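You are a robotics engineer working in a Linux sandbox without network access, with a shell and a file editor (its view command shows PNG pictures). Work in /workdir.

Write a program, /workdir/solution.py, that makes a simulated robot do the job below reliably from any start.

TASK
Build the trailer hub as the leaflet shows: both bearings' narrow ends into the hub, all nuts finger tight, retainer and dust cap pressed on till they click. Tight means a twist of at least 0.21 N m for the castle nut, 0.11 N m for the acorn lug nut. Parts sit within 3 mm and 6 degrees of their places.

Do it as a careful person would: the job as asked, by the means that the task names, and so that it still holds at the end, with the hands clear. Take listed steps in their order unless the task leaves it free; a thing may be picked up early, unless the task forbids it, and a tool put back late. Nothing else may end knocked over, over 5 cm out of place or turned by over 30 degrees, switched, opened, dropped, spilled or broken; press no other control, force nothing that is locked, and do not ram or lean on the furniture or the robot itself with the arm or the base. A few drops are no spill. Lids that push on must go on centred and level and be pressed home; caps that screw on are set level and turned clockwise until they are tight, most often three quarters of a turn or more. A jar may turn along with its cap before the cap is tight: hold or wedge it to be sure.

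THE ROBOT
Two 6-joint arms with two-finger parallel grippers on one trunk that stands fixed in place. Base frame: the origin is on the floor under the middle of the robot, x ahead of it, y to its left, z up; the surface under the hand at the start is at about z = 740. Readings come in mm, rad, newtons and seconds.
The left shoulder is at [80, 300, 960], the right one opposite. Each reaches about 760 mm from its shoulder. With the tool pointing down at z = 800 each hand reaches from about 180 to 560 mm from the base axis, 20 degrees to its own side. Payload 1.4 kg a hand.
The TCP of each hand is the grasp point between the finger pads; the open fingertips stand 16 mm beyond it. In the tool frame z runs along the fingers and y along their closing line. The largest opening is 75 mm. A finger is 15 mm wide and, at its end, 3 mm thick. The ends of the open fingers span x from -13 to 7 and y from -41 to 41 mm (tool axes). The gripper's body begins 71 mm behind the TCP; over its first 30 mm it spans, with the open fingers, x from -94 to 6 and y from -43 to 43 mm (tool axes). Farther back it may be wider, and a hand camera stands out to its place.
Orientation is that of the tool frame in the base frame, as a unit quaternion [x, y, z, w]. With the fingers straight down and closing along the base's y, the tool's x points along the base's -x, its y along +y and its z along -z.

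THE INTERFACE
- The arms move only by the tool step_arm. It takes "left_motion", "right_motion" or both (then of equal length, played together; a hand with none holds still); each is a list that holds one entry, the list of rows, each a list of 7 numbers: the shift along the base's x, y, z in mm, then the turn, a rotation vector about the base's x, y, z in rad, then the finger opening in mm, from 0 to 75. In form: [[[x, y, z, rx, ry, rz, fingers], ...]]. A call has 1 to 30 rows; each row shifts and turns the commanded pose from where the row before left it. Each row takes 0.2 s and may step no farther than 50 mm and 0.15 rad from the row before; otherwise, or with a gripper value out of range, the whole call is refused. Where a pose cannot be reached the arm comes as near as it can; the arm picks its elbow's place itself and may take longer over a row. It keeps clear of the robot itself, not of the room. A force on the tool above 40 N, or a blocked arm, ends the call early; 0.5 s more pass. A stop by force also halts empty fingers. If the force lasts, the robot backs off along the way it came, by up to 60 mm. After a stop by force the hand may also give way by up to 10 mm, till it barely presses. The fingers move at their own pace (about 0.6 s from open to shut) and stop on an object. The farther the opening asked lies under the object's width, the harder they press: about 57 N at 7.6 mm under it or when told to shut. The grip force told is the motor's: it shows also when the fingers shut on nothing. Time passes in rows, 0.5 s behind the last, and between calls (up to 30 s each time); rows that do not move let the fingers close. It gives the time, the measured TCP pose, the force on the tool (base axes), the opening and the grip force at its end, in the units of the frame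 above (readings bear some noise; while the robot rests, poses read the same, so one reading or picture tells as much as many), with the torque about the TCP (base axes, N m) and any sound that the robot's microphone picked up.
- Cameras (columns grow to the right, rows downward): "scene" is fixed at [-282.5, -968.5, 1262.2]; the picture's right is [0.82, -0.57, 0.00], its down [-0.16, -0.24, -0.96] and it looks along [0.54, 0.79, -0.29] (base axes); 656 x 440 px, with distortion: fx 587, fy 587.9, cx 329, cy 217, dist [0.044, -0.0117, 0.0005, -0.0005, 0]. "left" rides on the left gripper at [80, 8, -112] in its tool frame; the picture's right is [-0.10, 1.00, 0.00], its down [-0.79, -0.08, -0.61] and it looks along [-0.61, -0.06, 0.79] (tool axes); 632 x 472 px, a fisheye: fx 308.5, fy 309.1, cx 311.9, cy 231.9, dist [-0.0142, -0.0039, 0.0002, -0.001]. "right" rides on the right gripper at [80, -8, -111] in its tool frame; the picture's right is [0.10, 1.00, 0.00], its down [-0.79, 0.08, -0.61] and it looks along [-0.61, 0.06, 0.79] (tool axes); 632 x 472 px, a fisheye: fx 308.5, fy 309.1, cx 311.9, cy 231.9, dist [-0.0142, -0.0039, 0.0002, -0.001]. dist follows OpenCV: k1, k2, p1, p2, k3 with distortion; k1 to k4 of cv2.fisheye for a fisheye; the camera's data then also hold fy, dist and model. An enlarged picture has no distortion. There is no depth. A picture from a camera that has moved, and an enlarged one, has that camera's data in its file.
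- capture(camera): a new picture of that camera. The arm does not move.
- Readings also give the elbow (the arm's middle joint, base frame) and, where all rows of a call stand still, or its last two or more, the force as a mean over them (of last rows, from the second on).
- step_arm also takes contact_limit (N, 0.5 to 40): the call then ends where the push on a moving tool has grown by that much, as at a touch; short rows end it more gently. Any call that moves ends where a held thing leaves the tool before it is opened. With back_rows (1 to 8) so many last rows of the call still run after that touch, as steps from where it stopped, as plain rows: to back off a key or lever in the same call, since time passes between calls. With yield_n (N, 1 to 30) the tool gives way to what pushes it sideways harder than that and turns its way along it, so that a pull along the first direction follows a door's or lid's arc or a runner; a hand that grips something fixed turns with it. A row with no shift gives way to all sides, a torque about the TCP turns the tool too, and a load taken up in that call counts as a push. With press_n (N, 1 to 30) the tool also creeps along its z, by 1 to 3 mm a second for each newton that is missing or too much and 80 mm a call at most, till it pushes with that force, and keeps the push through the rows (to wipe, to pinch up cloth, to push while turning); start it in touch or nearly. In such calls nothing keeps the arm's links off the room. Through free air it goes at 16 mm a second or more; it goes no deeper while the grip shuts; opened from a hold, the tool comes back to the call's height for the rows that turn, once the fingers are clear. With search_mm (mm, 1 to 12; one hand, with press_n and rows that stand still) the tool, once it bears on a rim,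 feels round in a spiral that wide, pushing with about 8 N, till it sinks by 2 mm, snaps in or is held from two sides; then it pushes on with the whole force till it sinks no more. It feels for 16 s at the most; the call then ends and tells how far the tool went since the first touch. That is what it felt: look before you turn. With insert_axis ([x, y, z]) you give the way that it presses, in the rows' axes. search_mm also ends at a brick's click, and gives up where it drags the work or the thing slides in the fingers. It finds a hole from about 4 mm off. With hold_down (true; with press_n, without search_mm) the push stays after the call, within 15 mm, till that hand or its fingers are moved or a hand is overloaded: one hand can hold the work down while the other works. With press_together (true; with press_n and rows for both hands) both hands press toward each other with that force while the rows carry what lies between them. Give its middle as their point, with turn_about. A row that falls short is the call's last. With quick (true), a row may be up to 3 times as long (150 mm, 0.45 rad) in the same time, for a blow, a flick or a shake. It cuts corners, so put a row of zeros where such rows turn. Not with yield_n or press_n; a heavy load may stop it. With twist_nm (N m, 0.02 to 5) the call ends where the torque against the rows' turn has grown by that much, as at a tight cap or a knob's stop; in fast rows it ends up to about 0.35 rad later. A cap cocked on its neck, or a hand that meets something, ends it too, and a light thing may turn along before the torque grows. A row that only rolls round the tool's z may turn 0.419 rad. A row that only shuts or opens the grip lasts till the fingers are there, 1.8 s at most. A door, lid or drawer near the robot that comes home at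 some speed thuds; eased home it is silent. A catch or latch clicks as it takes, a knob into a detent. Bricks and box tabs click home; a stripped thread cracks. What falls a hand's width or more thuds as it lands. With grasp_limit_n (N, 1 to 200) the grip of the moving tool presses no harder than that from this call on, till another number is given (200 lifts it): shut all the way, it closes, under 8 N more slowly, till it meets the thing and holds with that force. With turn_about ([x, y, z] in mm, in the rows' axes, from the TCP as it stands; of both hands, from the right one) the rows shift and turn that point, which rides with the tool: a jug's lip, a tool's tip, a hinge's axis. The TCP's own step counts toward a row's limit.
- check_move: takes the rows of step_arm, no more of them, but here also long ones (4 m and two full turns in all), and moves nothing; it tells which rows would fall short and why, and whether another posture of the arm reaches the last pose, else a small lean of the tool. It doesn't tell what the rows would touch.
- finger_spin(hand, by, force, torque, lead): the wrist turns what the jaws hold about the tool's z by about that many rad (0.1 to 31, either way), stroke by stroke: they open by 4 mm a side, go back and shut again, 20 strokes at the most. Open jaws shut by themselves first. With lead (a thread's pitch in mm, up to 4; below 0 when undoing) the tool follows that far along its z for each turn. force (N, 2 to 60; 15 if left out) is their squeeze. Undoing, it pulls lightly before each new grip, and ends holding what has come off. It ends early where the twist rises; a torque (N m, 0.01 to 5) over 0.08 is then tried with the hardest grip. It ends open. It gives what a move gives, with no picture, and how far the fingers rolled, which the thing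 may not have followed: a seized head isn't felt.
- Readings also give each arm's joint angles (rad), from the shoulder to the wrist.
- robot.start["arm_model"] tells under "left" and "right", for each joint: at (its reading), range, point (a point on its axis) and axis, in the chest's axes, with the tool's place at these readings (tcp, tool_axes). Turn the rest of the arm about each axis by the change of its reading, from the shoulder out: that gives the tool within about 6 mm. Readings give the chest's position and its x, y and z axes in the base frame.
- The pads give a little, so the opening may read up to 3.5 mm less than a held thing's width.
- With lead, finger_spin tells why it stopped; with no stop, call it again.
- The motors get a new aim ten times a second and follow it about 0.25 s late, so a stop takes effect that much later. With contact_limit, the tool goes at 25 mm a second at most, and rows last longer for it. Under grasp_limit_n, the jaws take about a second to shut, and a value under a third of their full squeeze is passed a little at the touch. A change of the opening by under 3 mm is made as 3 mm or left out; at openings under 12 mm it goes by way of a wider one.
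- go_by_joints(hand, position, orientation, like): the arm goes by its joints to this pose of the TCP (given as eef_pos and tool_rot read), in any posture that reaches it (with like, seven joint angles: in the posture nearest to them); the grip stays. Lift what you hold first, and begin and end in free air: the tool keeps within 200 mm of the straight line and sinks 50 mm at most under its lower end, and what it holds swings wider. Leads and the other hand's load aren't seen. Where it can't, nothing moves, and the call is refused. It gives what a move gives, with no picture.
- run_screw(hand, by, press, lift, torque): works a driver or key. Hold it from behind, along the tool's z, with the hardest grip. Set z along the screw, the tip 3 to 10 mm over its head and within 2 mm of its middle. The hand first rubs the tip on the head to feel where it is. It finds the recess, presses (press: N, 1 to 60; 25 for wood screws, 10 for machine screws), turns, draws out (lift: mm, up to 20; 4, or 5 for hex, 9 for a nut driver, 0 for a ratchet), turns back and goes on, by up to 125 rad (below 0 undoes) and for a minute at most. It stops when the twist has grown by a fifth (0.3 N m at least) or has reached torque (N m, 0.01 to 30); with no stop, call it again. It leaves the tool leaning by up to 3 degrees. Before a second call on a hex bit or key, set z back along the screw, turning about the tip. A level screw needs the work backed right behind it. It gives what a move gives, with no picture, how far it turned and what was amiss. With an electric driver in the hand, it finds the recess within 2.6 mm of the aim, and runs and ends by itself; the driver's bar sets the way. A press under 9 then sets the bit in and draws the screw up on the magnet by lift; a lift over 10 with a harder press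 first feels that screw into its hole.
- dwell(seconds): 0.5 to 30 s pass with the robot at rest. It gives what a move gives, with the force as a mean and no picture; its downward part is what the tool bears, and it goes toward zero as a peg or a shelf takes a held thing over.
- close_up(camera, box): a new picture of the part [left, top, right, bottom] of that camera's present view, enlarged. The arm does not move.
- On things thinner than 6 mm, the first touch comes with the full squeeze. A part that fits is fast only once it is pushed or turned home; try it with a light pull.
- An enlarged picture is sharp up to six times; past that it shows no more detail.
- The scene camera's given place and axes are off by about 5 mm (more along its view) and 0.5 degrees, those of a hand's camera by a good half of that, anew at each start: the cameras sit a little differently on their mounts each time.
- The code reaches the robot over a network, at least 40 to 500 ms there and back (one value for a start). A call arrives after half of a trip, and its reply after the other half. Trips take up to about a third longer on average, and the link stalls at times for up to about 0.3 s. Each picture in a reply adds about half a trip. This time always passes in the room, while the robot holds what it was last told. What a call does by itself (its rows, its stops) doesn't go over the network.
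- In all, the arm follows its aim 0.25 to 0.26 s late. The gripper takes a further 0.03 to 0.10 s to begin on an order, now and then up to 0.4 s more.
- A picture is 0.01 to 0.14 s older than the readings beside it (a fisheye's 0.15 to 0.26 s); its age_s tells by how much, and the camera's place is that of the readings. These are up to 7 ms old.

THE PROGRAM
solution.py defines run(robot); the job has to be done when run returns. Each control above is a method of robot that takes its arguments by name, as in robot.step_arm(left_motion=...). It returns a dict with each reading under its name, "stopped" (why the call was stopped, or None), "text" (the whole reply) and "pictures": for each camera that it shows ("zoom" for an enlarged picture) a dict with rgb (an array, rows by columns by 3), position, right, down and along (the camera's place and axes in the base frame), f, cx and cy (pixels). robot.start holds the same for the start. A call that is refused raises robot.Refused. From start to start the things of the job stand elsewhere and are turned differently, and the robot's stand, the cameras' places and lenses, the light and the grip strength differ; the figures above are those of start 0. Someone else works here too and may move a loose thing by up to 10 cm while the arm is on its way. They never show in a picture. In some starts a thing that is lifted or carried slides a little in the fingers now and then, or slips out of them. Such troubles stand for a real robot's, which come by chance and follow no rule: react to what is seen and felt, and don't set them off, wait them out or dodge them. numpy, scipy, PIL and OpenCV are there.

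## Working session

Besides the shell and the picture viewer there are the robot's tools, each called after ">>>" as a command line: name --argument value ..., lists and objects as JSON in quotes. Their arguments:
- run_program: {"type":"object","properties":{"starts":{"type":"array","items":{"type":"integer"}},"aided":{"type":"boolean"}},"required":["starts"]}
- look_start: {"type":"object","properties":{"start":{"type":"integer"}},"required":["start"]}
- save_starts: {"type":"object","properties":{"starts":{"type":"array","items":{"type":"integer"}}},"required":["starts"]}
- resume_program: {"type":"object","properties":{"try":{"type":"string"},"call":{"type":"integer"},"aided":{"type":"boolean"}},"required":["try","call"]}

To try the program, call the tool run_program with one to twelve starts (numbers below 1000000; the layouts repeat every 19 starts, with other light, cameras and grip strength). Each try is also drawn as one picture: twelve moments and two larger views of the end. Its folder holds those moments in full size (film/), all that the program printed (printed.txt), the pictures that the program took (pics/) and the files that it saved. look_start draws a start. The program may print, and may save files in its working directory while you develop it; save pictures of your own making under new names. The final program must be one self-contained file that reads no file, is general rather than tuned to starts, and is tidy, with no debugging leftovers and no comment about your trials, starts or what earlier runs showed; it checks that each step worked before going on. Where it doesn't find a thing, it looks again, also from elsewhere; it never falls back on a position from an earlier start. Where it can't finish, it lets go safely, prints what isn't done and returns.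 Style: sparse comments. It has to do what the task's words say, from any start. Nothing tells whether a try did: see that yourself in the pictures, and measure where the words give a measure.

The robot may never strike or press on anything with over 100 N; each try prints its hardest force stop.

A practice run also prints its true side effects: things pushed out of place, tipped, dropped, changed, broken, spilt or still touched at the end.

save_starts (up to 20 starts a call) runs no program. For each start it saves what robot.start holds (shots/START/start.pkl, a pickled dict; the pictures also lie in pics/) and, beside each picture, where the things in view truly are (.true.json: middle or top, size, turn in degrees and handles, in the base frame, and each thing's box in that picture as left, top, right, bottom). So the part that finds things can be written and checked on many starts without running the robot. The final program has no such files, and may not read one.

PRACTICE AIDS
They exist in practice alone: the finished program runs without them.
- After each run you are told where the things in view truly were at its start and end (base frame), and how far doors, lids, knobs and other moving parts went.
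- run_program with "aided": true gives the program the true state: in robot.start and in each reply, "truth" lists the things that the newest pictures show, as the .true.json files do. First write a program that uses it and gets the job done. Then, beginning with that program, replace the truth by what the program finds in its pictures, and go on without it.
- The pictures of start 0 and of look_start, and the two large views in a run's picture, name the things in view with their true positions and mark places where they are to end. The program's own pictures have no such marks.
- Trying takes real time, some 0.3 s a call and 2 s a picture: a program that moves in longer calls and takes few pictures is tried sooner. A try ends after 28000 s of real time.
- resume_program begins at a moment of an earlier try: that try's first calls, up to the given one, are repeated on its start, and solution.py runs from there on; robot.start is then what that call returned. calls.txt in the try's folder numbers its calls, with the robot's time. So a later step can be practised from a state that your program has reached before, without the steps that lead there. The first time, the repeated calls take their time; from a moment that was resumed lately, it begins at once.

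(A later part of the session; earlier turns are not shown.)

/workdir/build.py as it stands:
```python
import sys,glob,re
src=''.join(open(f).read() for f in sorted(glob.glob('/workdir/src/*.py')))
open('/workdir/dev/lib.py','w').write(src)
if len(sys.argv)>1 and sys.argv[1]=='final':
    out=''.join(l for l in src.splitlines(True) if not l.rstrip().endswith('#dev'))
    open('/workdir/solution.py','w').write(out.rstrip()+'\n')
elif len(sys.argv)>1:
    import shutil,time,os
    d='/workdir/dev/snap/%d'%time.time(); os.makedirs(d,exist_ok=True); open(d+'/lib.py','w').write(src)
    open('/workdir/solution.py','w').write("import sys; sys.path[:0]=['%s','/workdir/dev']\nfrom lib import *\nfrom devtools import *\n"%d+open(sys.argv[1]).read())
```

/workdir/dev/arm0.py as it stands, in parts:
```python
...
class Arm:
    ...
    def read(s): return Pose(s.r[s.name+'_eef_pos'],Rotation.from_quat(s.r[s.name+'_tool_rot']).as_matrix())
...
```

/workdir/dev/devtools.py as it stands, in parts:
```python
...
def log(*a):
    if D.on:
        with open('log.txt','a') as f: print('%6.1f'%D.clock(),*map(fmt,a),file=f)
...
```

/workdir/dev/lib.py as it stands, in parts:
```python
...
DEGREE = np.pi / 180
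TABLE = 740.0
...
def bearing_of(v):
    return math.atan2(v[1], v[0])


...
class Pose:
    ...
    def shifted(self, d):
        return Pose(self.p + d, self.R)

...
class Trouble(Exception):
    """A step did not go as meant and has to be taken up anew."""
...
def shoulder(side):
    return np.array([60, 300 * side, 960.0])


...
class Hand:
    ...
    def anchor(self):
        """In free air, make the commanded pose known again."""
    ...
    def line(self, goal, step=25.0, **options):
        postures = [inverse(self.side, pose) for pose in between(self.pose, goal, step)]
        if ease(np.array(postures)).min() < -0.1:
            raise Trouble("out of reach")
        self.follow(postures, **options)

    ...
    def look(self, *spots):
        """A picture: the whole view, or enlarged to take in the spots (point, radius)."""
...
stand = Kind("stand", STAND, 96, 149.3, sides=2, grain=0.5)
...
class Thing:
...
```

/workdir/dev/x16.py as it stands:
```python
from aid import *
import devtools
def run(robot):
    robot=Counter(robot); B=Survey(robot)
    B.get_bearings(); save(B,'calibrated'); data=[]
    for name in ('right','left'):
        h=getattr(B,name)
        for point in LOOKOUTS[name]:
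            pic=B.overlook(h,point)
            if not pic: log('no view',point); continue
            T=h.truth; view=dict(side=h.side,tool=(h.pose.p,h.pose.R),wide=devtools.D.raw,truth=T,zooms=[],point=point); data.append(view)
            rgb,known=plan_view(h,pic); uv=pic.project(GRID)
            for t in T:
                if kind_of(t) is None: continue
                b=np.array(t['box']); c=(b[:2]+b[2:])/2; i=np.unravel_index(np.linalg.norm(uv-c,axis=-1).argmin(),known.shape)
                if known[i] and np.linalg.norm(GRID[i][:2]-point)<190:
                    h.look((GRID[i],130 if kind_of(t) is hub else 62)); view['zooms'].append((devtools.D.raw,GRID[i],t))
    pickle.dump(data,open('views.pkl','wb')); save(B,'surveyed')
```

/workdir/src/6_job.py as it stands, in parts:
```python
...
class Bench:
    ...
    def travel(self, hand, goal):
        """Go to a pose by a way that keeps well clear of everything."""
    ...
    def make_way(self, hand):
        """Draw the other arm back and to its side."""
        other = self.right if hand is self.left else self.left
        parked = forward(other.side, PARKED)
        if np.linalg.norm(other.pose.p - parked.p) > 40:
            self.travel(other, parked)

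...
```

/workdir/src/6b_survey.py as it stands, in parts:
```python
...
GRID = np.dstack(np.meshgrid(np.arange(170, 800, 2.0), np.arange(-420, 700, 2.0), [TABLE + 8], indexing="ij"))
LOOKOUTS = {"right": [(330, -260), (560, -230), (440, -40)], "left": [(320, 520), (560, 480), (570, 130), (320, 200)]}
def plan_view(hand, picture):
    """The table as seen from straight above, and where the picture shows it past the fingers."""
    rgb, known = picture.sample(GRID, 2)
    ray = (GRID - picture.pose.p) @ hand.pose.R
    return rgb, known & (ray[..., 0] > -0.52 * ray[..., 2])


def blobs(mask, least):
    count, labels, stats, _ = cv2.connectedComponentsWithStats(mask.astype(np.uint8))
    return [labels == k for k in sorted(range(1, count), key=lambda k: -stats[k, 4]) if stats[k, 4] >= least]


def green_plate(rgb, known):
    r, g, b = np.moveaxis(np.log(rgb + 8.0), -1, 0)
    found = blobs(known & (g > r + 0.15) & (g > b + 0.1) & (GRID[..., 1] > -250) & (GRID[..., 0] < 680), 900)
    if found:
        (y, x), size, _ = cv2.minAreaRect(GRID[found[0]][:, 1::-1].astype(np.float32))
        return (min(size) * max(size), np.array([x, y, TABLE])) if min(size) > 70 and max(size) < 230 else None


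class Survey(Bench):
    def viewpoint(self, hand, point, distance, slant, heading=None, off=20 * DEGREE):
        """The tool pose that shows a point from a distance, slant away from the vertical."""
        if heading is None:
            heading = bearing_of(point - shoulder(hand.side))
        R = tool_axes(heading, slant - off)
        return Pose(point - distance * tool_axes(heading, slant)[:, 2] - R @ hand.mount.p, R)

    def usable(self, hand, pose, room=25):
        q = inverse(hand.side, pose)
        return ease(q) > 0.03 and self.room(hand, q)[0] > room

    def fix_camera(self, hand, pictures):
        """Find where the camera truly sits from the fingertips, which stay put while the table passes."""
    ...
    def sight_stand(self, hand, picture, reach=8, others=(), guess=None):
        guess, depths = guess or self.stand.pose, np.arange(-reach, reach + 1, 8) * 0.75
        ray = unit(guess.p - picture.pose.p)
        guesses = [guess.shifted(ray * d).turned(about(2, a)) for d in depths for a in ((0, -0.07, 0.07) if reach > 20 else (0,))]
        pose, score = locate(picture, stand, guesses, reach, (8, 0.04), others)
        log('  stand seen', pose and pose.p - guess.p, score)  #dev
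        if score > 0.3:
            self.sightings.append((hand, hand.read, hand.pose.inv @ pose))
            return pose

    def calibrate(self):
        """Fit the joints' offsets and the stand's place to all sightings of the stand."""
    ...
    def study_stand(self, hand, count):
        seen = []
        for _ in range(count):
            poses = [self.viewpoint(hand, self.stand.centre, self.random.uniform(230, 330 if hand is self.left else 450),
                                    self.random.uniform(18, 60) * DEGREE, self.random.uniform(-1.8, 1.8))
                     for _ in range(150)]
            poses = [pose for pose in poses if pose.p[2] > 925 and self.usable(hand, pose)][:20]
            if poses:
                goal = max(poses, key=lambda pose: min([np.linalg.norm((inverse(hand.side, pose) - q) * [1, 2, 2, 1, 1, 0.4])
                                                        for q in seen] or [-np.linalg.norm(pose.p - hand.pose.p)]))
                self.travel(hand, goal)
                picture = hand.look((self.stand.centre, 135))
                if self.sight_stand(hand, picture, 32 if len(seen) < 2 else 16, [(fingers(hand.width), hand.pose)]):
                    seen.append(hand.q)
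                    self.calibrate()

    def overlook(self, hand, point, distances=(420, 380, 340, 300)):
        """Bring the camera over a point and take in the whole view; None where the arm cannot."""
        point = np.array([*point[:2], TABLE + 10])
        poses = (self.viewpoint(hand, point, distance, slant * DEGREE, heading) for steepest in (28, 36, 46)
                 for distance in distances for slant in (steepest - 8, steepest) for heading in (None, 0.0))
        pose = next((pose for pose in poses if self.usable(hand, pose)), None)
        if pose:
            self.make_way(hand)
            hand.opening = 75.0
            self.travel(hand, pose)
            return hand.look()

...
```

View /tmp/m.png

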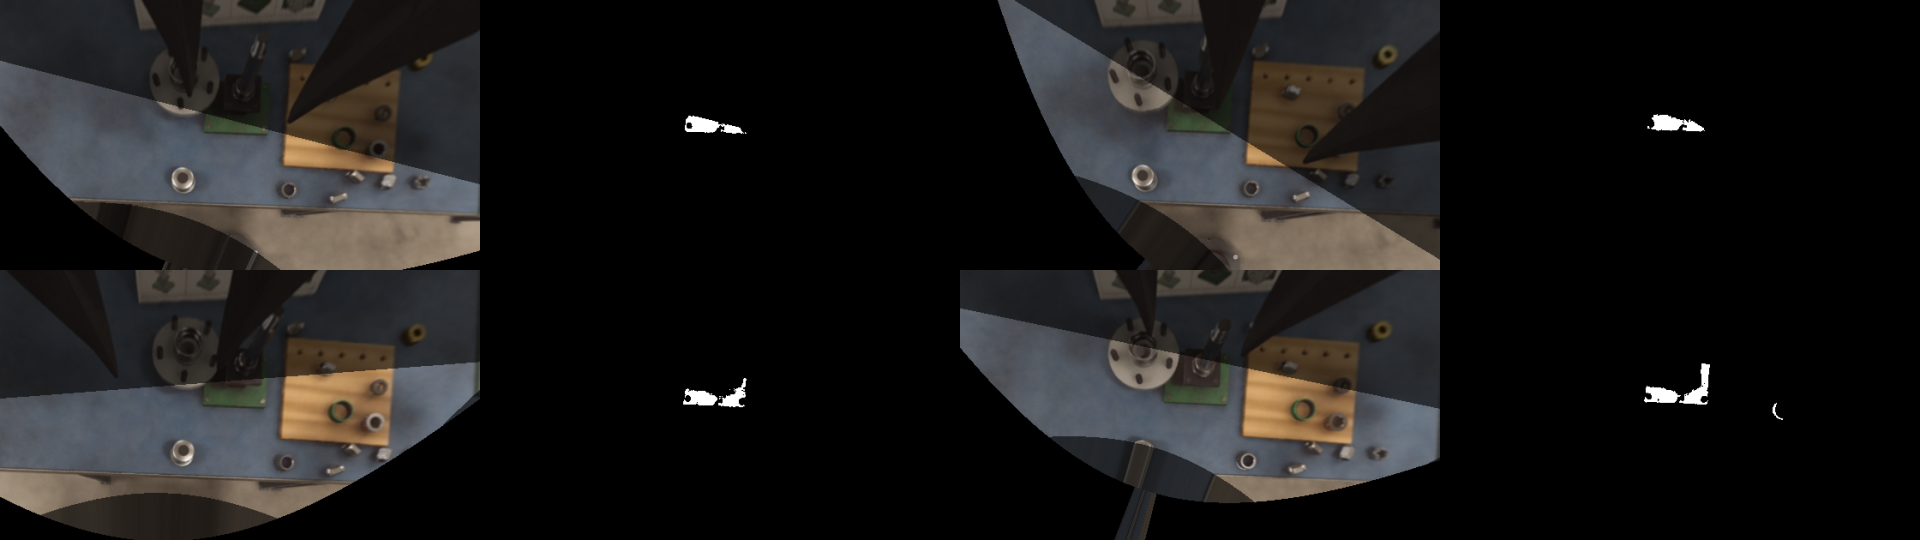

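```bash
cd /workdir; python3 - <<'E'
s=open('src/6b_survey.py').read()
a=s.index('def green_plate'); b=s.index('class Survey')
s=s[:a]+'''def green_plate(rgb, known):
    """About where the stand's plate lies, going by its near edge."""
    r, g, b = np.moveaxis(np.log(rgb + 8.0), -1, 0)
    green = known & (g > r + 0.12) & (g > b + 0.07) & (GRID[..., 1] > -200) & (GRID[..., 0] < 680)
    green = cv2.morphologyEx(green.astype(np.uint8), cv2.MORPH_OPEN, np.ones((5, 5)))
    for blob in blobs(cv2.dilate(green, np.ones((21, 21))), 900):
        x, y, _ = GRID[blob & (green > 0)].T
        return np.array([x.min() + 60, (y.min() + y.max()) / 2, TABLE])


'''+s[b:]
a=s.index('    def overlook')
s=s[:a]+'''    def overlook(self, hand, point, distance=400):
        """Bring the camera over a point and take in the whole view; None where the arm cannot."""
        self.make_way(hand)
        point = np.array([*point[:2], TABLE + 10])
        ahead = bearing_of(point - shoulder(hand.side))
        views = itertools.product(range(260, 700, 40), range(12, 64, 6), (0, -0.3, 0.3, -0.6, 0.6))
        for far, slant, aside in sorted(views, key=lambda v: abs(v[0] - distance) / 5 + v[1] + 15 * abs(v[2])):
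            pose = self.viewpoint(hand, point, far, slant * DEGREE, ahead + aside, 12 * DEGREE)
            if self.usable(hand, pose):
                hand.opening = 75.0
                self.travel(hand, pose)
                return hand.look()

    def find_stand(self, hand):
        points = [self.stand.pose.p] * bool(self.stand) + [(480, 200), (440, 80), (470, 330), (560, 200), (370, 200)] * 2
        for _ in range(12):
            point = points.pop(0)
            picture = self.overlook(hand, point)
            plate = picture and green_plate(*plan_view(hand, picture))
            log('plate', hand.name, point, plate)  #dev
            if plate is not None and np.linalg.norm(plate[:2] - point[:2]) > 70:
                points.insert(0, plate)
            elif plate is not None and self.sight_stand(hand, hand.look((plate + 70 * Z, 165)), 56, guess=Pose(plate)):
                self.stand = self.stand or Thing(stand, Pose(plate))
                return self.calibrate()
            if not points:
                break
        raise Trouble("cannot find the stand")

    def get_bearings(self):
        """Find the stand and, by it, how the arms and their cameras truly sit."""
        for hand in self.hands:
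            hand.anchor()
            hand.line(hand.pose.shifted([0, 0, 950 - hand.pose.p[2]]))
        for hand in self.hands[::-1]:
            pictures = [self.overlook(hand, point) for point in LOOKOUTS[hand.name]]
            self.fix_camera(hand, [picture for picture in pictures if picture])
        for hand, count in ((self.left, 7), (self.right, 4)):
            self.find_stand(hand)
            self.study_stand(hand, count)


'''
s=s.replace("330 if hand is self.left else 450","330 if hand is self.left else 600").replace("self.random.uniform(-1.8, 1.8))","self.random.uniform(-1.8, 1.8), 14 * DEGREE)").replace("if score > 0.3:\n            self.sightings","if score > (0.45 if reach > 20 else 0.3):\n            self.sightings")
open('src/6b_survey.py','w').write(s)
s=open('dev/x16.py').read()
s=s.replace("b=np.array(t['box']); c=(b[:2]+b[2:])/2; i=np.unravel_index(np.linalg.norm(uv-c,axis=-1).argmin(),known.shape)","c=np.array(t['centre']); i=np.unravel_index(np.linalg.norm(GRID-c,axis=-1).argmin(),known.shape)").replace("else 62))","else 75))")
s=s.replace("def run(robot):","def run(robot):\n  try: go(robot)\n  except Exception as e:\n    import traceback; log(traceback.format_exc()); print('FAILED',e)\ndef go(robot):")
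open('dev/x16.py','w').write(s)
E
python3 build.py dev/x16.py
```

```text
(no output)
```

>>> run_program --starts '[0,1,3,5,6,7,8,9,10,11,12,13]' --aided true

```text
start 0: the program ran to its end; ended at 40 s after 20 calls; force stops 0; side effects: none; picture: runs/044_start0/film.png
truly, at the start (base frame, mm): hub grease seal middle [276.0, -129.0, 745.0], turned -108.0 degrees; tapered hub bearing middle [454.0, -177.0, 757.0], turned -34.0 degrees; alloy wheel hub middle [389.0, 363.0, 777.0], turned 4.0 degrees; tapered hub bearing middle [350.0, -230.0, 757.0], turned -90.0 degrees; spindle washer middle [435.0, -240.0, 759.0], turned -90.0 degrees; castle nut middle [515.0, 171.0, 754.0], turned -21.0 degrees; nut retainer middle [519.0, 88.0, 754.0], turned 88.0 degrees; hub dust cap middle [280.0, 187.0, 758.0], turned -99.0 degrees; acorn lug nut middle [585.0, -192.0, 750.0], turned -145.0 degrees; acorn lug nut middle [582.0, -135.0, 750.0], turned 133.0 degrees; acorn lug nut middle [406.0, -10.0, 752.0], turned 123.0 degrees; acorn lug nut middle [369.0, -117.0, 760.0], turned 5.0 degrees; acorn lug nut middle [488.0, -303.0, 750.0], turned 100.0 degrees; hub parts board middle [425.0, -155.0, 749.0], turned -90.0 degrees; leaflet middle [753.0, 110.0, 873.0], turned -104.0 degrees
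truly, at the end (base frame, mm): hub grease seal middle [276.0, -129.0, 745.0], turned -108.0 degrees; tapered hub bearing middle [454.0, -177.0, 757.0], turned -34.0 degrees; alloy wheel hub middle [389.0, 363.0, 777.0], turned 4.0 degrees; tapered hub bearing middle [350.0, -230.0, 757.0], turned -90.0 degrees; spindle washer middle [435.0, -240.0, 759.0], turned -90.0 degrees; castle nut middle [515.0, 171.0, 754.0], turned -21.0 degrees; nut retainer middle [519.0, 88.0, 754.0], turned 88.0 degrees; hub dust cap middle [280.0, 187.0, 758.0], turned -99.0 degrees; acorn lug nut middle [585.0, -192.0, 750.0], turned -145.0 degrees; acorn lug nut middle [582.0, -135.0, 750.0], turned 133.0 degrees; acorn lug nut middle [406.0, -10.0, 752.0], turned 123.0 degrees; acorn lug nut middle [369.0, -117.0, 760.0], turned 5.0 degrees; acorn lug nut middle [488.0, -303.0, 750.0], turned 100.0 degrees; hub parts board middle [425.0, -155.0, 749.0], turned -90.0 degrees
FAILED 'NoneType' object has no attribute 'pose'

start 1: the program ran to its end; ended at 43 s after 20 calls; force stops 0; side effects: none; picture: runs/044_start1/film.png
truly, at the start (base frame, mm): hub grease seal middle [620.0, -264.0, 751.0], turned -6.0 degrees; tapered hub bearing middle [619.0, 162.0, 747.0], turned -76.0 degrees; alloy wheel hub middle [520.0, 395.0, 777.0], turned 10.0 degrees; tapered hub bearing middle [428.0, -222.0, 757.0], turned -80.0 degrees; spindle washer middle [514.0, -218.0, 759.0], turned -80.0 degrees; castle nut middle [396.0, 245.0, 748.0], turned -160.0 degrees; nut retainer middle [336.0, 168.0, 747.0], turned -77.0 degrees; hub dust cap middle [359.0, 431.0, 758.0], turned -142.0 degrees; acorn lug nut middle [609.0, 16.0, 750.0], turned -82.0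 degrees; acorn lug nut middle [299.0, -101.0, 750.0], turned -171.0 degrees; acorn lug nut middle [428.0, 178.0, 750.0], turned 2.0 degrees; acorn lug nut middle [335.0, 65.0, 750.0], turned 42.0 degrees; acorn lug nut middle [649.0, -147.0, 750.0], turned 145.0 degrees; hub parts board middle [490.0, -136.0, 749.0], turned -80.0 degrees; leaflet middle [787.0, 252.0, 873.0], turned -89.0 degrees
truly, at the end (base frame, mm): hub grease seal middle [620.0, -264.0, 751.0], turned -6.0 degrees; tapered hub bearing middle [619.0, 162.0, 747.0], turned -76.0 degrees; alloy wheel hub middle [520.0, 395.0, 777.0], turned 10.0 degrees; tapered hub bearing middle [428.0, -222.0, 757.0], turned -80.0 degrees; spindle washer middle [514.0, -218.0, 759.0], turned -80.0 degrees; castle nut middle [396.0, 245.0, 748.0], turned -160.0 degrees; nut retainer middle [336.0, 168.0, 747.0], turned -77.0 degrees; hub dust cap middle [359.0, 431.0, 758.0], turned -142.0 degrees; acorn lug nut middle [609.0, 16.0, 750.0], turned -82.0 degrees; acorn lug nut middle [299.0, -101.0, 750.0], turned -171.0 degrees; acorn lug nut middle [428.0, 178.0, 750.0], turned 2.0 degrees; acorn lug nut middle [335.0, 65.0, 750.0], turned 42.0 degrees; acorn lug nut middle [649.0, -147.0, 750.0], turned 145.0 degrees
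FAILED 'NoneType' object has no attribute 'pose'

start 3: the program ran to its end; ended at 42 s after 20 calls; force stops 0; side effects: none; picture: runs/044_start3/film.png
truly, at the start (base frame, mm): hub grease seal middle [435.0, 46.0, 750.0], turned 56.0 degrees; tapered hub bearing middle [257.0, -10.0, 747.0], turned 52.0 degrees; alloy wheel hub middle [422.0, 322.0, 777.0], turned -149.0 degrees; tapered hub bearing middle [350.0, -180.0, 757.0], turned -90.0 degrees; spindle washer middle [435.0, -190.0, 759.0], turned -90.0 degrees; castle nut middle [581.0, 291.0, 748.0], turned 150.0 degrees; nut retainer middle [448.0, -31.0, 757.0], turned 55.0 degrees; hub dust cap middle [274.0, 166.0, 758.0], turned -120.0 degrees; acorn lug nut middle [381.0, -257.0, 750.0], turned -35.0 degrees; acorn lug nut middle [334.0, 67.0, 750.0], turned -28.0 degrees; acorn lug nut middle [273.0, -129.0, 750.0], turned 35.0 degrees; acorn lug nut middle [528.0, -64.0, 760.0], turned 125.0 degrees; acorn lug nut middle [589.0, -211.0, 750.0], turned 61.0 degrees; hub parts board middle [425.0, -105.0, 749.0], turned -90.0 degrees; leaflet middle [756.0, 216.0, 873.0], turned -89.0 degrees
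truly, at the end (base frame, mm): hub grease seal middle [435.0, 46.0, 750.0], turned 56.0 degrees; tapered hub bearing middle [257.0, -10.0, 747.0], turned 52.0 degrees; alloy wheel hub middle [422.0, 322.0, 777.0], turned -149.0 degrees; tapered hub bearing middle [350.0, -180.0, 757.0], turned -90.0 degrees; spindle washer middle [435.0, -190.0, 759.0], turned -90.0 degrees; castle nut middle [581.0, 291.0, 748.0], turned 150.0 degrees; nut retainer middle [448.0, -31.0, 757.0], turned 55.0 degrees; hub dust cap middle [274.0, 166.0, 758.0], turned -120.0 degrees; acorn lug nut middle [381.0, -257.0, 750.0], turned -35.0 degrees; acorn lug nut middle [334.0, 67.0, 750.0], turned -28.0 degrees; acorn lug nut middle [273.0, -129.0, 750.0], turned 35.0 degrees; acorn lug nut middle [528.0, -64.0, 760.0], turned 125.0 degrees; acorn lug nut middle [589.0, -211.0, 750.0], turned 61.0 degrees; hub parts board middle [425.0, -105.0, 749.0], turned -90.0 degrees
FAILED 'NoneType' object has no attribute 'pose'

start 5: the program ran to its end; ended at 45 s after 20 calls; force stops 0; side effects: none; picture: runs/044_start5/film.png
truly, at the start (base frame, mm): hub grease seal middle [341.0, 168.0, 751.0], turned 106.0 degrees; tapered hub bearing middle [492.0, 128.0, 757.0], turned -120.0 degrees; alloy wheel hub middle [508.0, 450.0, 777.0], turned -47.0 degrees; tapered hub bearing middle [411.0, -26.0, 757.0], turned -83.0 degrees; spindle washer middle [497.0, -26.0, 759.0], turned -83.0 degrees; castle nut middle [357.0, 320.0, 748.0], turned 40.0 degrees; nut retainer middle [550.0, 38.0, 757.0], turned -175.0 degrees; hub dust cap middle [319.0, 423.0, 758.0], turned -110.0 degrees; acorn lug nut middle [415.0, 290.0, 750.0], turned -164.0 degrees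; acorn lug nut middle [596.0, -118.0, 750.0], turned 65.0 degrees; acorn lug nut middle [640.0, 297.0, 750.0], turned 176.0 degrees; acorn lug nut middle [542.0, -127.0, 750.0], turned 72.0 degrees; acorn lug nut middle [289.0, 24.0, 750.0], turned 118.0 degrees; hub parts board middle [477.0, 57.0, 749.0], turned -83.0 degrees; leaflet middle [812.0, 326.0, 873.0], turned -95.0 degrees; copper head gasket middle [380.0, -695.0, 755.0], turned -90.0 degrees
truly, at the end (base frame, mm): hub grease seal middle [341.0, 168.0, 751.0], turned 106.0 degrees; tapered hub bearing middle [492.0, 128.0, 757.0], turned -120.0 degrees; alloy wheel hub middle [508.0, 450.0, 777.0], turned -47.0 degrees; tapered hub bearing middle [411.0, -26.0, 757.0], turned -83.0 degrees; spindle washer middle [497.0, -26.0, 759.0], turned -83.0 degrees; castle nut middle [357.0, 320.0, 748.0], turned 40.0 degrees; nut retainer middle [550.0, 38.0, 757.0], turned -175.0 degrees; hub dust cap middle [319.0, 423.0, 758.0], turned -110.0 degrees; acorn lug nut middle [415.0, 290.0, 750.0], turned -164.0 degrees; acorn lug nut middle [596.0, -118.0, 750.0], turned 65.0 degrees; acorn lug nut middle [640.0, 297.0, 750.0], turned 176.0 degrees; acorn lug nut middle [542.0, -127.0, 750.0], turned 72.0 degrees; acorn lug nut middle [289.0, 24.0, 750.0], turned 118.0 degrees; hub parts board middle [477.0, 57.0, 749.0], turned -83.0 degrees
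FAILED 'NoneType' object has no attribute 'pose'

start 6: the program ran to its end; ended at 40 s after 20 calls; force stops 0; side effects: none; picture: runs/044_start6/film.png
truly, at the start (base frame, mm): hub grease seal middle [565.0, -181.0, 750.0], turned -1.0 degrees; tapered hub bearing middle [425.0, -31.0, 757.0], turned 97.0 degrees; alloy wheel hub middle [516.0, 407.0, 777.0], turned -84.0 degrees; tapered hub bearing middle [368.0, -85.0, 757.0], turned -104.0 degrees; spindle washer middle [448.0, -116.0, 759.0], turned -104.0 degrees; castle nut middle [309.0, 294.0, 748.0], turned 5.0 degrees; nut retainer middle [563.0, 272.0, 747.0], turned -95.0 degrees; hub dust cap middle [295.0, 384.0, 758.0], turned -32.0 degrees; acorn lug nut middle [380.0, 323.0, 755.0], turned -99.0 degrees; acorn lug nut middle [276.0, -135.0, 750.0], turned 104.0 degrees; acorn lug nut middle [574.0, -44.0, 759.0], turned -126.0 degrees; acorn lug nut middle [579.0, 209.0, 750.0], turned 30.0 degrees; acorn lug nut middle [572.0, 103.0, 750.0], turned -111.0 degrees; hub parts board middle [459.0, -31.0, 749.0], turned -104.0 degrees; leaflet middle [766.0, 227.0, 873.0], turned -95.0 degrees
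truly, at the end (base frame, mm): hub grease seal middle [565.0, -181.0, 750.0], turned -1.0 degrees; tapered hub bearing middle [425.0, -31.0, 757.0], turned 97.0 degrees; alloy wheel hub middle [516.0, 407.0, 777.0], turned -84.0 degrees; tapered hub bearing middle [368.0, -85.0, 757.0], turned -104.0 degrees; spindle washer middle [448.0, -116.0, 759.0], turned -104.0 degrees; castle nut middle [309.0, 294.0, 748.0], turned 5.0 degrees; nut retainer middle [563.0, 272.0, 747.0], turned -95.0 degrees; hub dust cap middle [295.0, 384.0, 758.0], turned -32.0 degrees; acorn lug nut middle [380.0, 323.0, 755.0], turned -99.0 degrees; acorn lug nut middle [276.0, -135.0, 750.0], turned 104.0 degrees; acorn lug nut middle [574.0, -44.0, 759.0], turned -126.0 degrees; acorn lug nut middle [579.0, 209.0, 750.0], turned 30.0 degrees; acorn lug nut middle [572.0, 103.0, 750.0], turned -111.0 degrees; hub parts board middle [459.0, -31.0, 749.0], turned -104.0 degrees
FAILED 'NoneType' object has no attribute 'pose'

start 7: the program ran to its end; ended at 40 s after 20 calls; force stops 0; side effects: none; picture: runs/044_start7/film.png
truly, at the start (base frame, mm): hub grease seal middle [328.0, -123.0, 745.0], turned 7.0 degrees; tapered hub bearing middle [449.0, 101.0, 747.0], turned -31.0 degrees; alloy wheel hub middle [543.0, 440.0, 777.0], turned 35.0 degrees; tapered hub bearing middle [400.0, -130.0, 757.0], turned -90.0 degrees; spindle washer middle [485.0, -140.0, 759.0], turned -90.0 degrees; castle nut middle [317.0, 200.0, 748.0], turned -179.0 degrees; nut retainer middle [427.0, 219.0, 753.0], turned -138.0 degrees; hub dust cap middle [365.0, 492.0, 758.0], turned 164.0 degrees; acorn lug nut middle [601.0, 236.0, 750.0], turned -97.0 degrees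; acorn lug nut middle [445.0, -44.0, 760.0], turned 170.0 degrees; acorn lug nut middle [515.0, 86.0, 750.0], turned 90.0 degrees; acorn lug nut middle [388.0, 154.0, 750.0], turned -117.0 degrees; acorn lug nut middle [481.0, -246.0, 750.0], turned 158.0 degrees; hub parts board middle [475.0, -55.0, 749.0], turned -90.0 degrees; leaflet middle [791.0, 115.0, 873.0], turned -100.0 degrees
truly, at the end (base frame, mm): hub grease seal middle [328.0, -123.0, 745.0], turned 7.0 degrees; tapered hub bearing middle [449.0, 101.0, 747.0], turned -31.0 degrees; alloy wheel hub middle [543.0, 440.0, 777.0], turned 35.0 degrees; tapered hub bearing middle [400.0, -130.0, 757.0], turned -90.0 degrees; spindle washer middle [485.0, -140.0, 759.0], turned -90.0 degrees; castle nut middle [317.0, 200.0, 748.0], turned -179.0 degrees; nut retainer middle [427.0, 219.0, 753.0], turned -138.0 degrees; hub dust cap middle [365.0, 492.0, 758.0], turned 164.0 degrees; acorn lug nut middle [601.0, 236.0, 750.0], turned -97.0 degrees; acorn lug nut middle [445.0, -44.0, 760.0], turned 170.0 degrees; acorn lug nut middle [515.0, 86.0, 750.0], turned 90.0 degrees; acorn lug nut middle [388.0, 154.0, 750.0], turned -117.0 degrees; acorn lug nut middle [481.0, -246.0, 750.0], turned 158.0 degrees; hub parts board middle [475.0, -55.0, 749.0], turned -90.0 degrees
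FAILED 'NoneType' object has no attribute 'pose'

start 8: the program ran to its end; ended at 39 s after 20 calls; force stops 0; side effects: none; picture: runs/044_start8/film.png
truly, at the start (base frame, mm): hub grease seal middle [320.0, -122.0, 745.0], turned -113.0 degrees; tapered hub bearing middle [323.0, 285.0, 747.0], turned 150.0 degrees; alloy wheel hub middle [411.0, 590.0, 777.0], turned 35.0 degrees; tapered hub bearing middle [361.0, -18.0, 757.0], turned -93.0 degrees; spindle washer middle [445.0, -32.0, 759.0], turned -93.0 degrees; castle nut middle [588.0, 340.0, 748.0], turned 145.0 degrees; nut retainer middle [476.0, 36.0, 757.0], turned 178.0 degrees; hub dust cap middle [288.0, 388.0, 758.0], turned 99.0 degrees; acorn lug nut middle [394.0, 436.0, 750.0], turned 145.0 degrees; acorn lug nut middle [517.0, 437.0, 750.0], turned 50.0 degrees; acorn lug nut middle [452.0, -101.0, 750.0], turned -36.0 degrees; acorn lug nut middle [526.0, 35.0, 760.0], turned 89.0 degrees; acorn lug nut middle [567.0, -20.0, 750.0], turned 0.0 degrees; hub parts board middle [439.0, 54.0, 749.0], turned -93.0 degrees; leaflet middle [768.0, 305.0, 873.0], turned -100.0 degrees; copper head gasket middle [330.0, -695.0, 755.0], turned -90.0 degrees
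truly, at the end (base frame, mm): hub grease seal middle [320.0, -122.0, 745.0], turned -113.0 degrees; tapered hub bearing middle [323.0, 285.0, 747.0], turned 150.0 degrees; alloy wheel hub middle [411.0, 590.0, 777.0], turned 35.0 degrees; tapered hub bearing middle [361.0, -18.0, 757.0], turned -93.0 degrees; spindle washer middle [445.0, -32.0, 759.0], turned -93.0 degrees; castle nut middle [588.0, 340.0, 748.0], turned 145.0 degrees; nut retainer middle [476.0, 36.0, 757.0], turned 178.0 degrees; hub dust cap middle [288.0, 388.0, 758.0], turned 99.0 degrees; acorn lug nut middle [394.0, 436.0, 750.0], turned 145.0 degrees; acorn lug nut middle [517.0, 437.0, 750.0], turned 50.0 degrees; acorn lug nut middle [452.0, -101.0, 750.0], turned -36.0 degrees; acorn lug nut middle [526.0, 35.0, 760.0], turned 89.0 degrees; acorn lug nut middle [567.0, -20.0, 750.0], turned 0.0 degrees; hub parts board middle [439.0, 54.0, 749.0], turned -93.0 degrees
FAILED 'NoneType' object has no attribute 'pose'

start 9: the program ran to its end; ended at 37 s after 20 calls; force stops 0; side effects: none; picture: runs/044_start9/film.png
truly, at the start (base frame, mm): hub grease seal middle [484.0, -97.0, 755.0], turned 73.0 degrees; tapered hub bearing middle [360.0, 23.0, 747.0], turned 165.0 degrees; alloy wheel hub middle [570.0, 272.0, 777.0], turned -132.0 degrees; tapered hub bearing middle [457.0, -170.0, 757.0], turned -92.0 degrees; spindle washer middle [542.0, -182.0, 759.0], turned -92.0 degrees; castle nut middle [390.0, -290.0, 748.0], turned -36.0 degrees; nut retainer middle [679.0, -275.0, 747.0], turned -16.0 degrees; hub dust cap middle [372.0, 270.0, 758.0], turned -11.0 degrees; acorn lug nut middle [576.0, -55.0, 760.0], turned -17.0 degrees; acorn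 lug nut middle [675.0, 19.0, 750.0], turned -161.0 degrees; acorn lug nut middle [395.0, -133.0, 750.0], turned -35.0 degrees; acorn lug nut middle [345.0, -89.0, 750.0], turned -159.0 degrees; acorn lug nut middle [390.0, -209.0, 750.0], turned 67.0 degrees; hub parts board middle [534.0, -97.0, 749.0], turned -92.0 degrees
truly, at the end (base frame, mm): hub grease seal middle [484.0, -97.0, 755.0], turned 73.0 degrees; tapered hub bearing middle [360.0, 23.0, 747.0], turned 165.0 degrees; alloy wheel hub middle [570.0, 272.0, 777.0], turned -132.0 degrees; tapered hub bearing middle [457.0, -170.0, 757.0], turned -92.0 degrees; spindle washer middle [542.0, -182.0, 759.0], turned -92.0 degrees; castle nut middle [390.0, -290.0, 748.0], turned -36.0 degrees; nut retainer middle [679.0, -275.0, 747.0], turned -16.0 degrees; hub dust cap middle [372.0, 270.0, 758.0], turned -11.0 degrees; acorn lug nut middle [576.0, -55.0, 760.0], turned -17.0 degrees; acorn lug nut middle [675.0, 19.0, 750.0], turned -161.0 degrees; acorn lug nut middle [395.0, -133.0, 750.0], turned -35.0 degrees; acorn lug nut middle [345.0, -89.0, 750.0], turned -159.0 degrees; acorn lug nut middle [390.0, -209.0, 750.0], turned 67.0 degrees
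FAILED 'NoneType' object has no attribute 'pose'

start 10: the program ran to its end; ended at 44 s after 20 calls; force stops 0; side effects: none; picture: runs/044_start10/film.png
truly, at the start (base frame, mm): hub grease seal middle [312.0, 413.0, 745.0], turned 89.0 degrees; tapered hub bearing middle [356.0, 343.0, 747.0], turned 110.0 degrees; alloy wheel hub middle [498.0, 435.0, 777.0], turned 6.0 degrees; tapered hub bearing middle [350.0, -80.0, 757.0], turned -90.0 degrees; spindle washer middle [435.0, -90.0, 759.0], turned -90.0 degrees; castle nut middle [299.0, 211.0, 748.0], turned 3.0 degrees; nut retainer middle [296.0, 81.0, 754.0], turned -103.0 degrees; hub dust cap middle [315.0, 576.0, 758.0], turned -67.0 degrees; acorn lug nut middle [275.0, 9.0, 750.0], turned -120.0 degrees; acorn lug nut middle [346.0, 178.0, 750.0], turned -141.0 degrees; acorn lug nut middle [539.0, -130.0, 759.0], turned -94.0 degrees; acorn lug nut middle [249.0, -60.0, 750.0], turned 107.0 degrees; acorn lug nut middle [574.0, 66.0, 750.0], turned 29.0 degrees; hub parts board middle [425.0, -5.0, 749.0], turned -90.0 degrees; leaflet middle [736.0, 155.0, 873.0], turned -97.0 degrees
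truly, at the end (base frame, mm): hub grease seal middle [312.0, 413.0, 745.0], turned 89.0 degrees; tapered hub bearing middle [356.0, 343.0, 747.0], turned 110.0 degrees; alloy wheel hub middle [498.0, 435.0, 777.0], turned 6.0 degrees; tapered hub bearing middle [350.0, -80.0, 757.0], turned -90.0 degrees; spindle washer middle [435.0, -90.0, 759.0], turned -90.0 degrees; castle nut middle [299.0, 211.0, 748.0], turned 3.0 degrees; nut retainer middle [296.0, 81.0, 754.0], turned -103.0 degrees; hub dust cap middle [315.0, 576.0, 758.0], turned -67.0 degrees; acorn lug nut middle [275.0, 9.0, 750.0], turned -120.0 degrees; acorn lug nut middle [346.0, 178.0, 750.0], turned -141.0 degrees; acorn lug nut middle [539.0, -130.0, 759.0], turned -94.0 degrees; acorn lug nut middle [249.0, -60.0, 750.0], turned 107.0 degrees; acorn lug nut middle [574.0, 66.0, 750.0], turned 29.0 degrees; hub parts board middle [425.0, -5.0, 749.0], turned -90.0 degrees
FAILED 'NoneType' object has no attribute 'pose'

start 11: the program ran to its end; ended at 43 s after 20 calls; force stops 0; side effects: none; picture: runs/044_start11/film.png
truly, at the start (base frame, mm): hub grease seal middle [613.0, -236.0, 745.0], turned 36.0 degrees; tapered hub bearing middle [300.0, -258.0, 752.0], turned -161.0 degrees; alloy wheel hub middle [465.0, 352.0, 777.0], turned 40.0 degrees; tapered hub bearing middle [355.0, -185.0, 757.0], turned -90.0 degrees; spindle washer middle [439.0, -195.0, 759.0], turned -90.0 degrees; castle nut middle [340.0, 193.0, 748.0], turned -133.0 degrees; nut retainer middle [489.0, -54.0, 757.0], turned 0.0 degrees; hub dust cap middle [264.0, 411.0, 758.0], turned 23.0 degrees; acorn lug nut middle [284.0, 92.0, 750.0], turned -112.0 degrees; acorn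 lug nut middle [359.0, -96.0, 760.0], turned 63.0 degrees; acorn lug nut middle [586.0, 182.0, 750.0], turned -10.0 degrees; acorn lug nut middle [292.0, -5.0, 753.0], turned -124.0 degrees; acorn lug nut middle [376.0, 66.0, 750.0], turned 39.0 degrees; hub parts board middle [430.0, -110.0, 749.0], turned -90.0 degrees; leaflet middle [719.0, 46.0, 873.0], turned -88.0 degrees
truly, at the end (base frame, mm): hub grease seal middle [613.0, -236.0, 745.0], turned 36.0 degrees; tapered hub bearing middle [300.0, -258.0, 752.0], turned -161.0 degrees; alloy wheel hub middle [465.0, 352.0, 777.0], turned 40.0 degrees; tapered hub bearing middle [355.0, -185.0, 757.0], turned -90.0 degrees; spindle washer middle [439.0, -195.0, 759.0], turned -90.0 degrees; castle nut middle [340.0, 193.0, 748.0], turned -133.0 degrees; nut retainer middle [489.0, -54.0, 757.0], turned 0.0 degrees; hub dust cap middle [264.0, 411.0, 758.0], turned 23.0 degrees; acorn lug nut middle [284.0, 92.0, 750.0], turned -112.0 degrees; acorn lug nut middle [359.0, -96.0, 760.0], turned 63.0 degrees; acorn lug nut middle [586.0, 182.0, 750.0], turned -10.0 degrees; acorn lug nut middle [292.0, -5.0, 753.0], turned -124.0 degrees; acorn lug nut middle [376.0, 66.0, 750.0], turned 39.0 degrees; hub parts board middle [430.0, -110.0, 749.0], turned -90.0 degrees
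FAILED 'NoneType' object has no attribute 'pose'

start 12: the program ran to its end; ended at 40 s after 20 calls; force stops 0; side effects: none; picture: runs/044_start12/film.png
truly, at the start (base frame, mm): hub grease seal middle [327.0, -33.0, 745.0], turned 176.0 degrees; tapered hub bearing middle [437.0, 161.0, 756.0], turned 7.0 degrees; alloy wheel hub middle [521.0, 452.0, 777.0], turned -180.0 degrees; tapered hub bearing middle [441.0, -176.0, 757.0], turned -82.0 degrees; spindle washer middle [527.0, -175.0, 759.0], turned -82.0 degrees; castle nut middle [510.0, 340.0, 748.0], turned -118.0 degrees; nut retainer middle [345.0, 163.0, 747.0], turned -42.0 degrees; hub dust cap middle [340.0, 251.0, 758.0], turned 121.0 degrees; acorn lug nut middle [595.0, -62.0, 760.0], turned -146.0 degrees; acorn lug nut middle [444.0, -112.0, 760.0], turned 173.0 degrees; acorn lug nut middle [552.0, 56.0, 756.0], turned 8.0 degrees; acorn lug nut middle [503.0, 138.0, 760.0], turned -119.0 degrees; acorn lug nut middle [558.0, 202.0, 759.0], turned -65.0 degrees; hub parts board middle [506.0, -92.0, 749.0], turned -82.0 degrees; leaflet middle [782.0, 93.0, 873.0], turned -96.0 degrees
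truly, at the end (base frame, mm): hub grease seal middle [327.0, -33.0, 745.0], turned 176.0 degrees; tapered hub bearing middle [437.0, 161.0, 756.0], turned 7.0 degrees; alloy wheel hub middle [521.0, 452.0, 777.0], turned -180.0 degrees; tapered hub bearing middle [441.0, -176.0, 757.0], turned -82.0 degrees; spindle washer middle [527.0, -175.0, 759.0], turned -82.0 degrees; castle nut middle [510.0, 340.0, 748.0], turned -118.0 degrees; nut retainer middle [345.0, 163.0, 747.0], turned -42.0 degrees; hub dust cap middle [340.0, 251.0, 758.0], turned 121.0 degrees; acorn lug nut middle [595.0, -62.0, 760.0], turned -146.0 degrees; acorn lug nut middle [444.0, -112.0, 760.0], turned 173.0 degrees; acorn lug nut middle [552.0, 56.0, 756.0], turned 8.0 degrees; acorn lug nut middle [503.0, 138.0, 760.0], turned -119.0 degrees; acorn lug nut middle [558.0, 202.0, 759.0], turned -65.0 degrees; hub parts board middle [506.0, -92.0, 749.0], turned -82.0 degrees
FAILED 'NoneType' object has no attribute 'pose'

start 13: the program ran to its end; ended at 43 s after 20 calls; force stops 0; side effects: none; picture: runs/044_start13/film.png
truly, at the start (base frame, mm): hub grease seal middle [319.0, -98.0, 755.0], turned 77.0 degrees; tapered hub bearing middle [319.0, 70.0, 747.0], turned 19.0 degrees; alloy wheel hub middle [444.0, 377.0, 777.0], turned -81.0 degrees; tapered hub bearing middle [350.0, -230.0, 757.0], turned -90.0 degrees; spindle washer middle [435.0, -240.0, 759.0], turned -90.0 degrees; castle nut middle [252.0, -121.0, 748.0], turned 132.0 degrees; nut retainer middle [584.0, -333.0, 747.0], turned -139.0 degrees; hub dust cap middle [268.0, 250.0, 758.0], turned -173.0 degrees; acorn lug nut middle [253.0, -204.0, 750.0], turned -37.0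 degrees; acorn lug nut middle [478.0, 156.0, 760.0], turned -151.0 degrees; acorn lug nut middle [284.0, -8.0, 750.0], turned 124.0 degrees; acorn lug nut middle [567.0, -44.0, 750.0], turned 93.0 degrees; acorn lug nut middle [575.0, -109.0, 750.0], turned -152.0 degrees; hub parts board middle [425.0, -155.0, 749.0], turned -90.0 degrees; leaflet middle [756.0, 85.0, 873.0], turned -79.0 degrees
truly, at the end (base frame, mm): hub grease seal middle [319.0, -98.0, 755.0], turned 77.0 degrees; tapered hub bearing middle [319.0, 70.0, 747.0], turned 19.0 degrees; alloy wheel hub middle [444.0, 377.0, 777.0], turned -81.0 degrees; tapered hub bearing middle [350.0, -230.0, 757.0], turned -90.0 degrees; spindle washer middle [435.0, -240.0, 759.0], turned -90.0 degrees; castle nut middle [252.0, -121.0, 748.0], turned 132.0 degrees; nut retainer middle [584.0, -333.0, 747.0], turned -139.0 degrees; hub dust cap middle [268.0, 250.0, 758.0], turned -173.0 degrees; acorn lug nut middle [253.0, -204.0, 750.0], turned -37.0 degrees; acorn lug nut middle [478.0, 156.0, 760.0], turned -151.0 degrees; acorn lug nut middle [284.0, -8.0, 750.0], turned 124.0 degrees; acorn lug nut middle [567.0, -44.0, 750.0], turned 93.0 degrees; acorn lug nut middle [575.0, -109.0, 750.0], turned -152.0 degrees
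FAILED 'NoneType' object has no attribute 'pose'
```

```bash
cd /workdir; tail -12 runs/044_start0/log.txt | cut -c1-200
```

```text
         ~~^^^^^^^
  File "solution.py", line 12, in go
    B.get_bearings(); save(B,'calibrated'); data=[]
    ~~~~~~~~~~~~~~^^
  File "/workdir/dev/snap/1798459247/lib.py", line 987, in get_bearings
    self.find_stand(hand)
    ~~~~~~~~~~~~~~~^^^^^^
  File "/workdir/dev/snap/1798459247/lib.py", line 963, in find_stand
    points = [self.stand.pose.p] * bool(self.stand) + [(480, 200), (440, 80), (470, 330), (560, 200), (370, 200)] * 2
              ^^^^^^^^^^^^^^^
AttributeError: 'NoneType' object has no attribute 'pose'
```

```bash
cd /workdir; sed -i 's/points = \[self.stand.pose.p\] \* bool(self.stand) + \[/points = [self.stand.pose.p if self.stand else (480, 200), /; s/(480, 200), (480, 200), (440, 80), (470, 330), (560, 200), (370, 200)\] \* 2/(480, 200), (440, 80), (470, 330), (560, 200), (370, 200)] * 2/' src/6b_survey.py; grep -n "points = \[self" src/6b_survey.py; python3 build.py dev/x16.py
```

```text
108:        points = [self.stand.pose.p if self.stand else (480, 200), (440, 80), (470, 330), (560, 200), (370, 200)] * 2
```

>>> run_program --starts '[9]' --aided true

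```text
start 9: the program ran to its end; ended at 139 s after 87 calls; force stops 0; side effects: none; picture: runs/045_start9/film.png
truly, at the start (base frame, mm): hub grease seal middle [484.0, -97.0, 755.0], turned 73.0 degrees; tapered hub bearing middle [360.0, 23.0, 747.0], turned 165.0 degrees; alloy wheel hub middle [570.0, 272.0, 777.0], turned -132.0 degrees; tapered hub bearing middle [457.0, -170.0, 757.0], turned -92.0 degrees; spindle washer middle [542.0, -182.0, 759.0], turned -92.0 degrees; castle nut middle [390.0, -290.0, 748.0], turned -36.0 degrees; nut retainer middle [679.0, -275.0, 747.0], turned -16.0 degrees; hub dust cap middle [372.0, 270.0, 758.0], turned -11.0 degrees; acorn lug nut middle [576.0, -55.0, 760.0], turned -17.0 degrees; acorn lug nut middle [675.0, 19.0, 750.0], turned -161.0 degrees; acorn lug nut middle [395.0, -133.0, 750.0], turned -35.0 degrees; acorn lug nut middle [345.0, -89.0, 750.0], turned -159.0 degrees; acorn lug nut middle [390.0, -209.0, 750.0], turned 67.0 degrees; hub parts board middle [534.0, -97.0, 749.0], turned -92.0 degrees
truly, at the end (base frame, mm): hub grease seal middle [484.0, -97.0, 755.0], turned 73.0 degrees; tapered hub bearing middle [360.0, 23.0, 747.0], turned 165.0 degrees; alloy wheel hub middle [570.0, 272.0, 777.0], turned -132.0 degrees; tapered hub bearing middle [457.0, -170.0, 757.0], turned -92.0 degrees; spindle washer middle [542.0, -182.0, 759.0], turned -92.0 degrees; castle nut middle [390.0, -290.0, 748.0], turned -36.0 degrees; nut retainer middle [679.0, -275.0, 747.0], turned -16.0 degrees; hub dust cap middle [372.0, 270.0, 758.0], turned -11.0 degrees; acorn lug nut middle [576.0, -55.0, 760.0], turned -17.0 degrees; acorn lug nut middle [675.0, 19.0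, 750.0], turned -161.0 degrees; acorn lug nut middle [395.0, -133.0, 750.0], turned -35.0 degrees; acorn lug nut middle [345.0, -89.0, 750.0], turned -159.0 degrees; acorn lug nut middle [390.0, -209.0, 750.0], turned 67.0 degrees; hub parts board middle [534.0, -97.0, 749.0], turned -92.0 degrees
```

```bash
cd /workdir; grep -v travel runs/045_start9/log.txt | cut -c1-190
```

```text
  16.5 camera right [-1.81 -1.77 -3.17] 0.58
  37.0 camera left [-3.26 -3.17  5.85] 0.63
  39.5 plate left (480, 200) [550. 148. 740.]
  41.4 plate left [550. 148. 740.] [554. 145. 740.]
  41.4   stand seen [ 1.65  2.04 -1.73] 0.72
  41.4 calibrate [ 0.   -0.45  0.02  1.15 -0.73  0.2  -0.    0.   -0.    0.    0.   -0.  ] [545.57 144.33 739.97] -2.19 rms [0.   0.   0.21 0.07 0.36 0.  ]
  45.0   stand seen [ 0.91  2.63 -0.7 ] 0.72
  45.0 calibrate [-0.   -0.37 -0.14  1.2  -0.69  0.86 -0.   -0.    0.   -0.    0.   -0.  ] [546.35 144.93 739.95] -1.43 rms [0.32 0.51 0.17 0.42 0.31 0.36]
  50.5   stand seen [-1.75  3.91 -0.34] 0.79
  50.5 calibrate [ 0.   -0.65  0.3   1.08 -0.3   1.75 -0.    0.    0.    0.   -0.    0.  ] [545.38 148.05 739.95] -0.37 rms [0.33 0.99 0.19 0.09 0.44 0.49]
  55.5   stand seen [-1.06 -4.67 -2.16] 0.65
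  55.5 calibrate [-0.   -0.52  0.02  1.23 -0.26  1.86 -0.   -0.   -0.    0.    0.    0.  ] [545.4  147.26 739.93] -0.34 rms [0.54 1.44 0.66 0.53 0.41 0.62]
  61.0   stand seen [ 1.8  -2.18 -1.29] 0.62
  61.0 calibrate [ 0.01 -0.53  0.03  1.22 -0.27  1.83  0.    0.    0.    0.   -0.    0.  ] [545.75 146.55 739.86] -0.37 rms [0.62 1.39 0.66 0.52 0.48 0.56]
  65.8   stand seen [-1.44  0.53  0.32] 0.77
  65.8 calibrate [ 0.   -0.51  0.02  1.18 -0.27  1.84  0.   -0.    0.    0.   -0.   -0.  ] [545.74 146.62 739.87] -0.31 rms [0.64 1.25 0.61 0.5  0.49 0.57]
  69.3   stand seen [ 0.79 -0.17  0.17] 0.67
  69.3 calibrate [ 0.   -0.54  0.05  1.2  -0.2   1.94  0.    0.   -0.   -0.   -0.   -0.  ] [545.67 147.07 739.86] -0.23 rms [0.61 1.14 0.62 0.47 0.44 0.59]
  75.3   stand seen [1.51 2.61 2.96] 0.63
  75.3 calibrate [ 0.   -0.37 -0.11  1.18 -0.33  1.78  0.    0.    0.    0.   -0.   -0.  ] [546.31 146.48 739.83] -0.42 rms [0.6  1.18 0.77 0.62 0.52 0.53]
  87.4 plate right [546.31 146.48 739.83] [560. 146. 740.]
  87.4   stand seen [-6.72 36.77 20.44] 0.65
  87.4 calibrate [ 0.9  -0.43 -0.03  1.17 -0.37  1.7  -0.73  0.07  0.48  4.03  1.96 -3.58] [543.52 138.85 739.81] -1.42 rms [0.54 1.14 0.71 0.63 0.5  0.51]
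  91.8   stand seen [1.4  0.48 2.75] 0.65
  91.8 calibrate [ 1.21 -0.43 -0.02  1.17 -0.37  1.7  -0.68 -0.12  0.84  4.17  2.16 -3.45] [542.62 136.22 739.82] -1.73 rms [0.54 1.09 0.77 0.74 0.47 0.51]
  96.6   stand seen [14.59 11.14 16.53] 0.66
  96.6 calibrate [ 1.12 -0.48  0.06  1.13 -0.43  1.48 -0.28  0.57 -0.33  5.09  2.73 -3.04] [542.71 137.01 739.83] -1.88 rms [1.91 1.95 2.92 1.2  1.64 0.55]
 102.7   stand seen [ 5.9  -4.98  1.35] 0.67
 102.7 calibrate [ 0.69 -0.42 -0.03  1.16 -0.37  1.7  -0.59  1.06 -0.74  4.86  1.75 -3.82] [544.16 140.65 739.79] -1.20 rms [1.86 1.71 2.76 1.48 1.58 0.47]
 106.9   stand seen [-3.48 -4.3  -6.65] 0.69
 106.9 calibrate [ 0.63 -0.39 -0.05  1.16 -0.35  1.77 -0.66  0.88 -0.27  4.31  1.69 -4.  ] [544.44 141.16 739.7 ] -1.07 rms [1.96 1.73 2.93 1.58 1.72 0.47]
 106.9 SAVED calibrated after call 51
 138.7 SAVED surveyed after call 87
```

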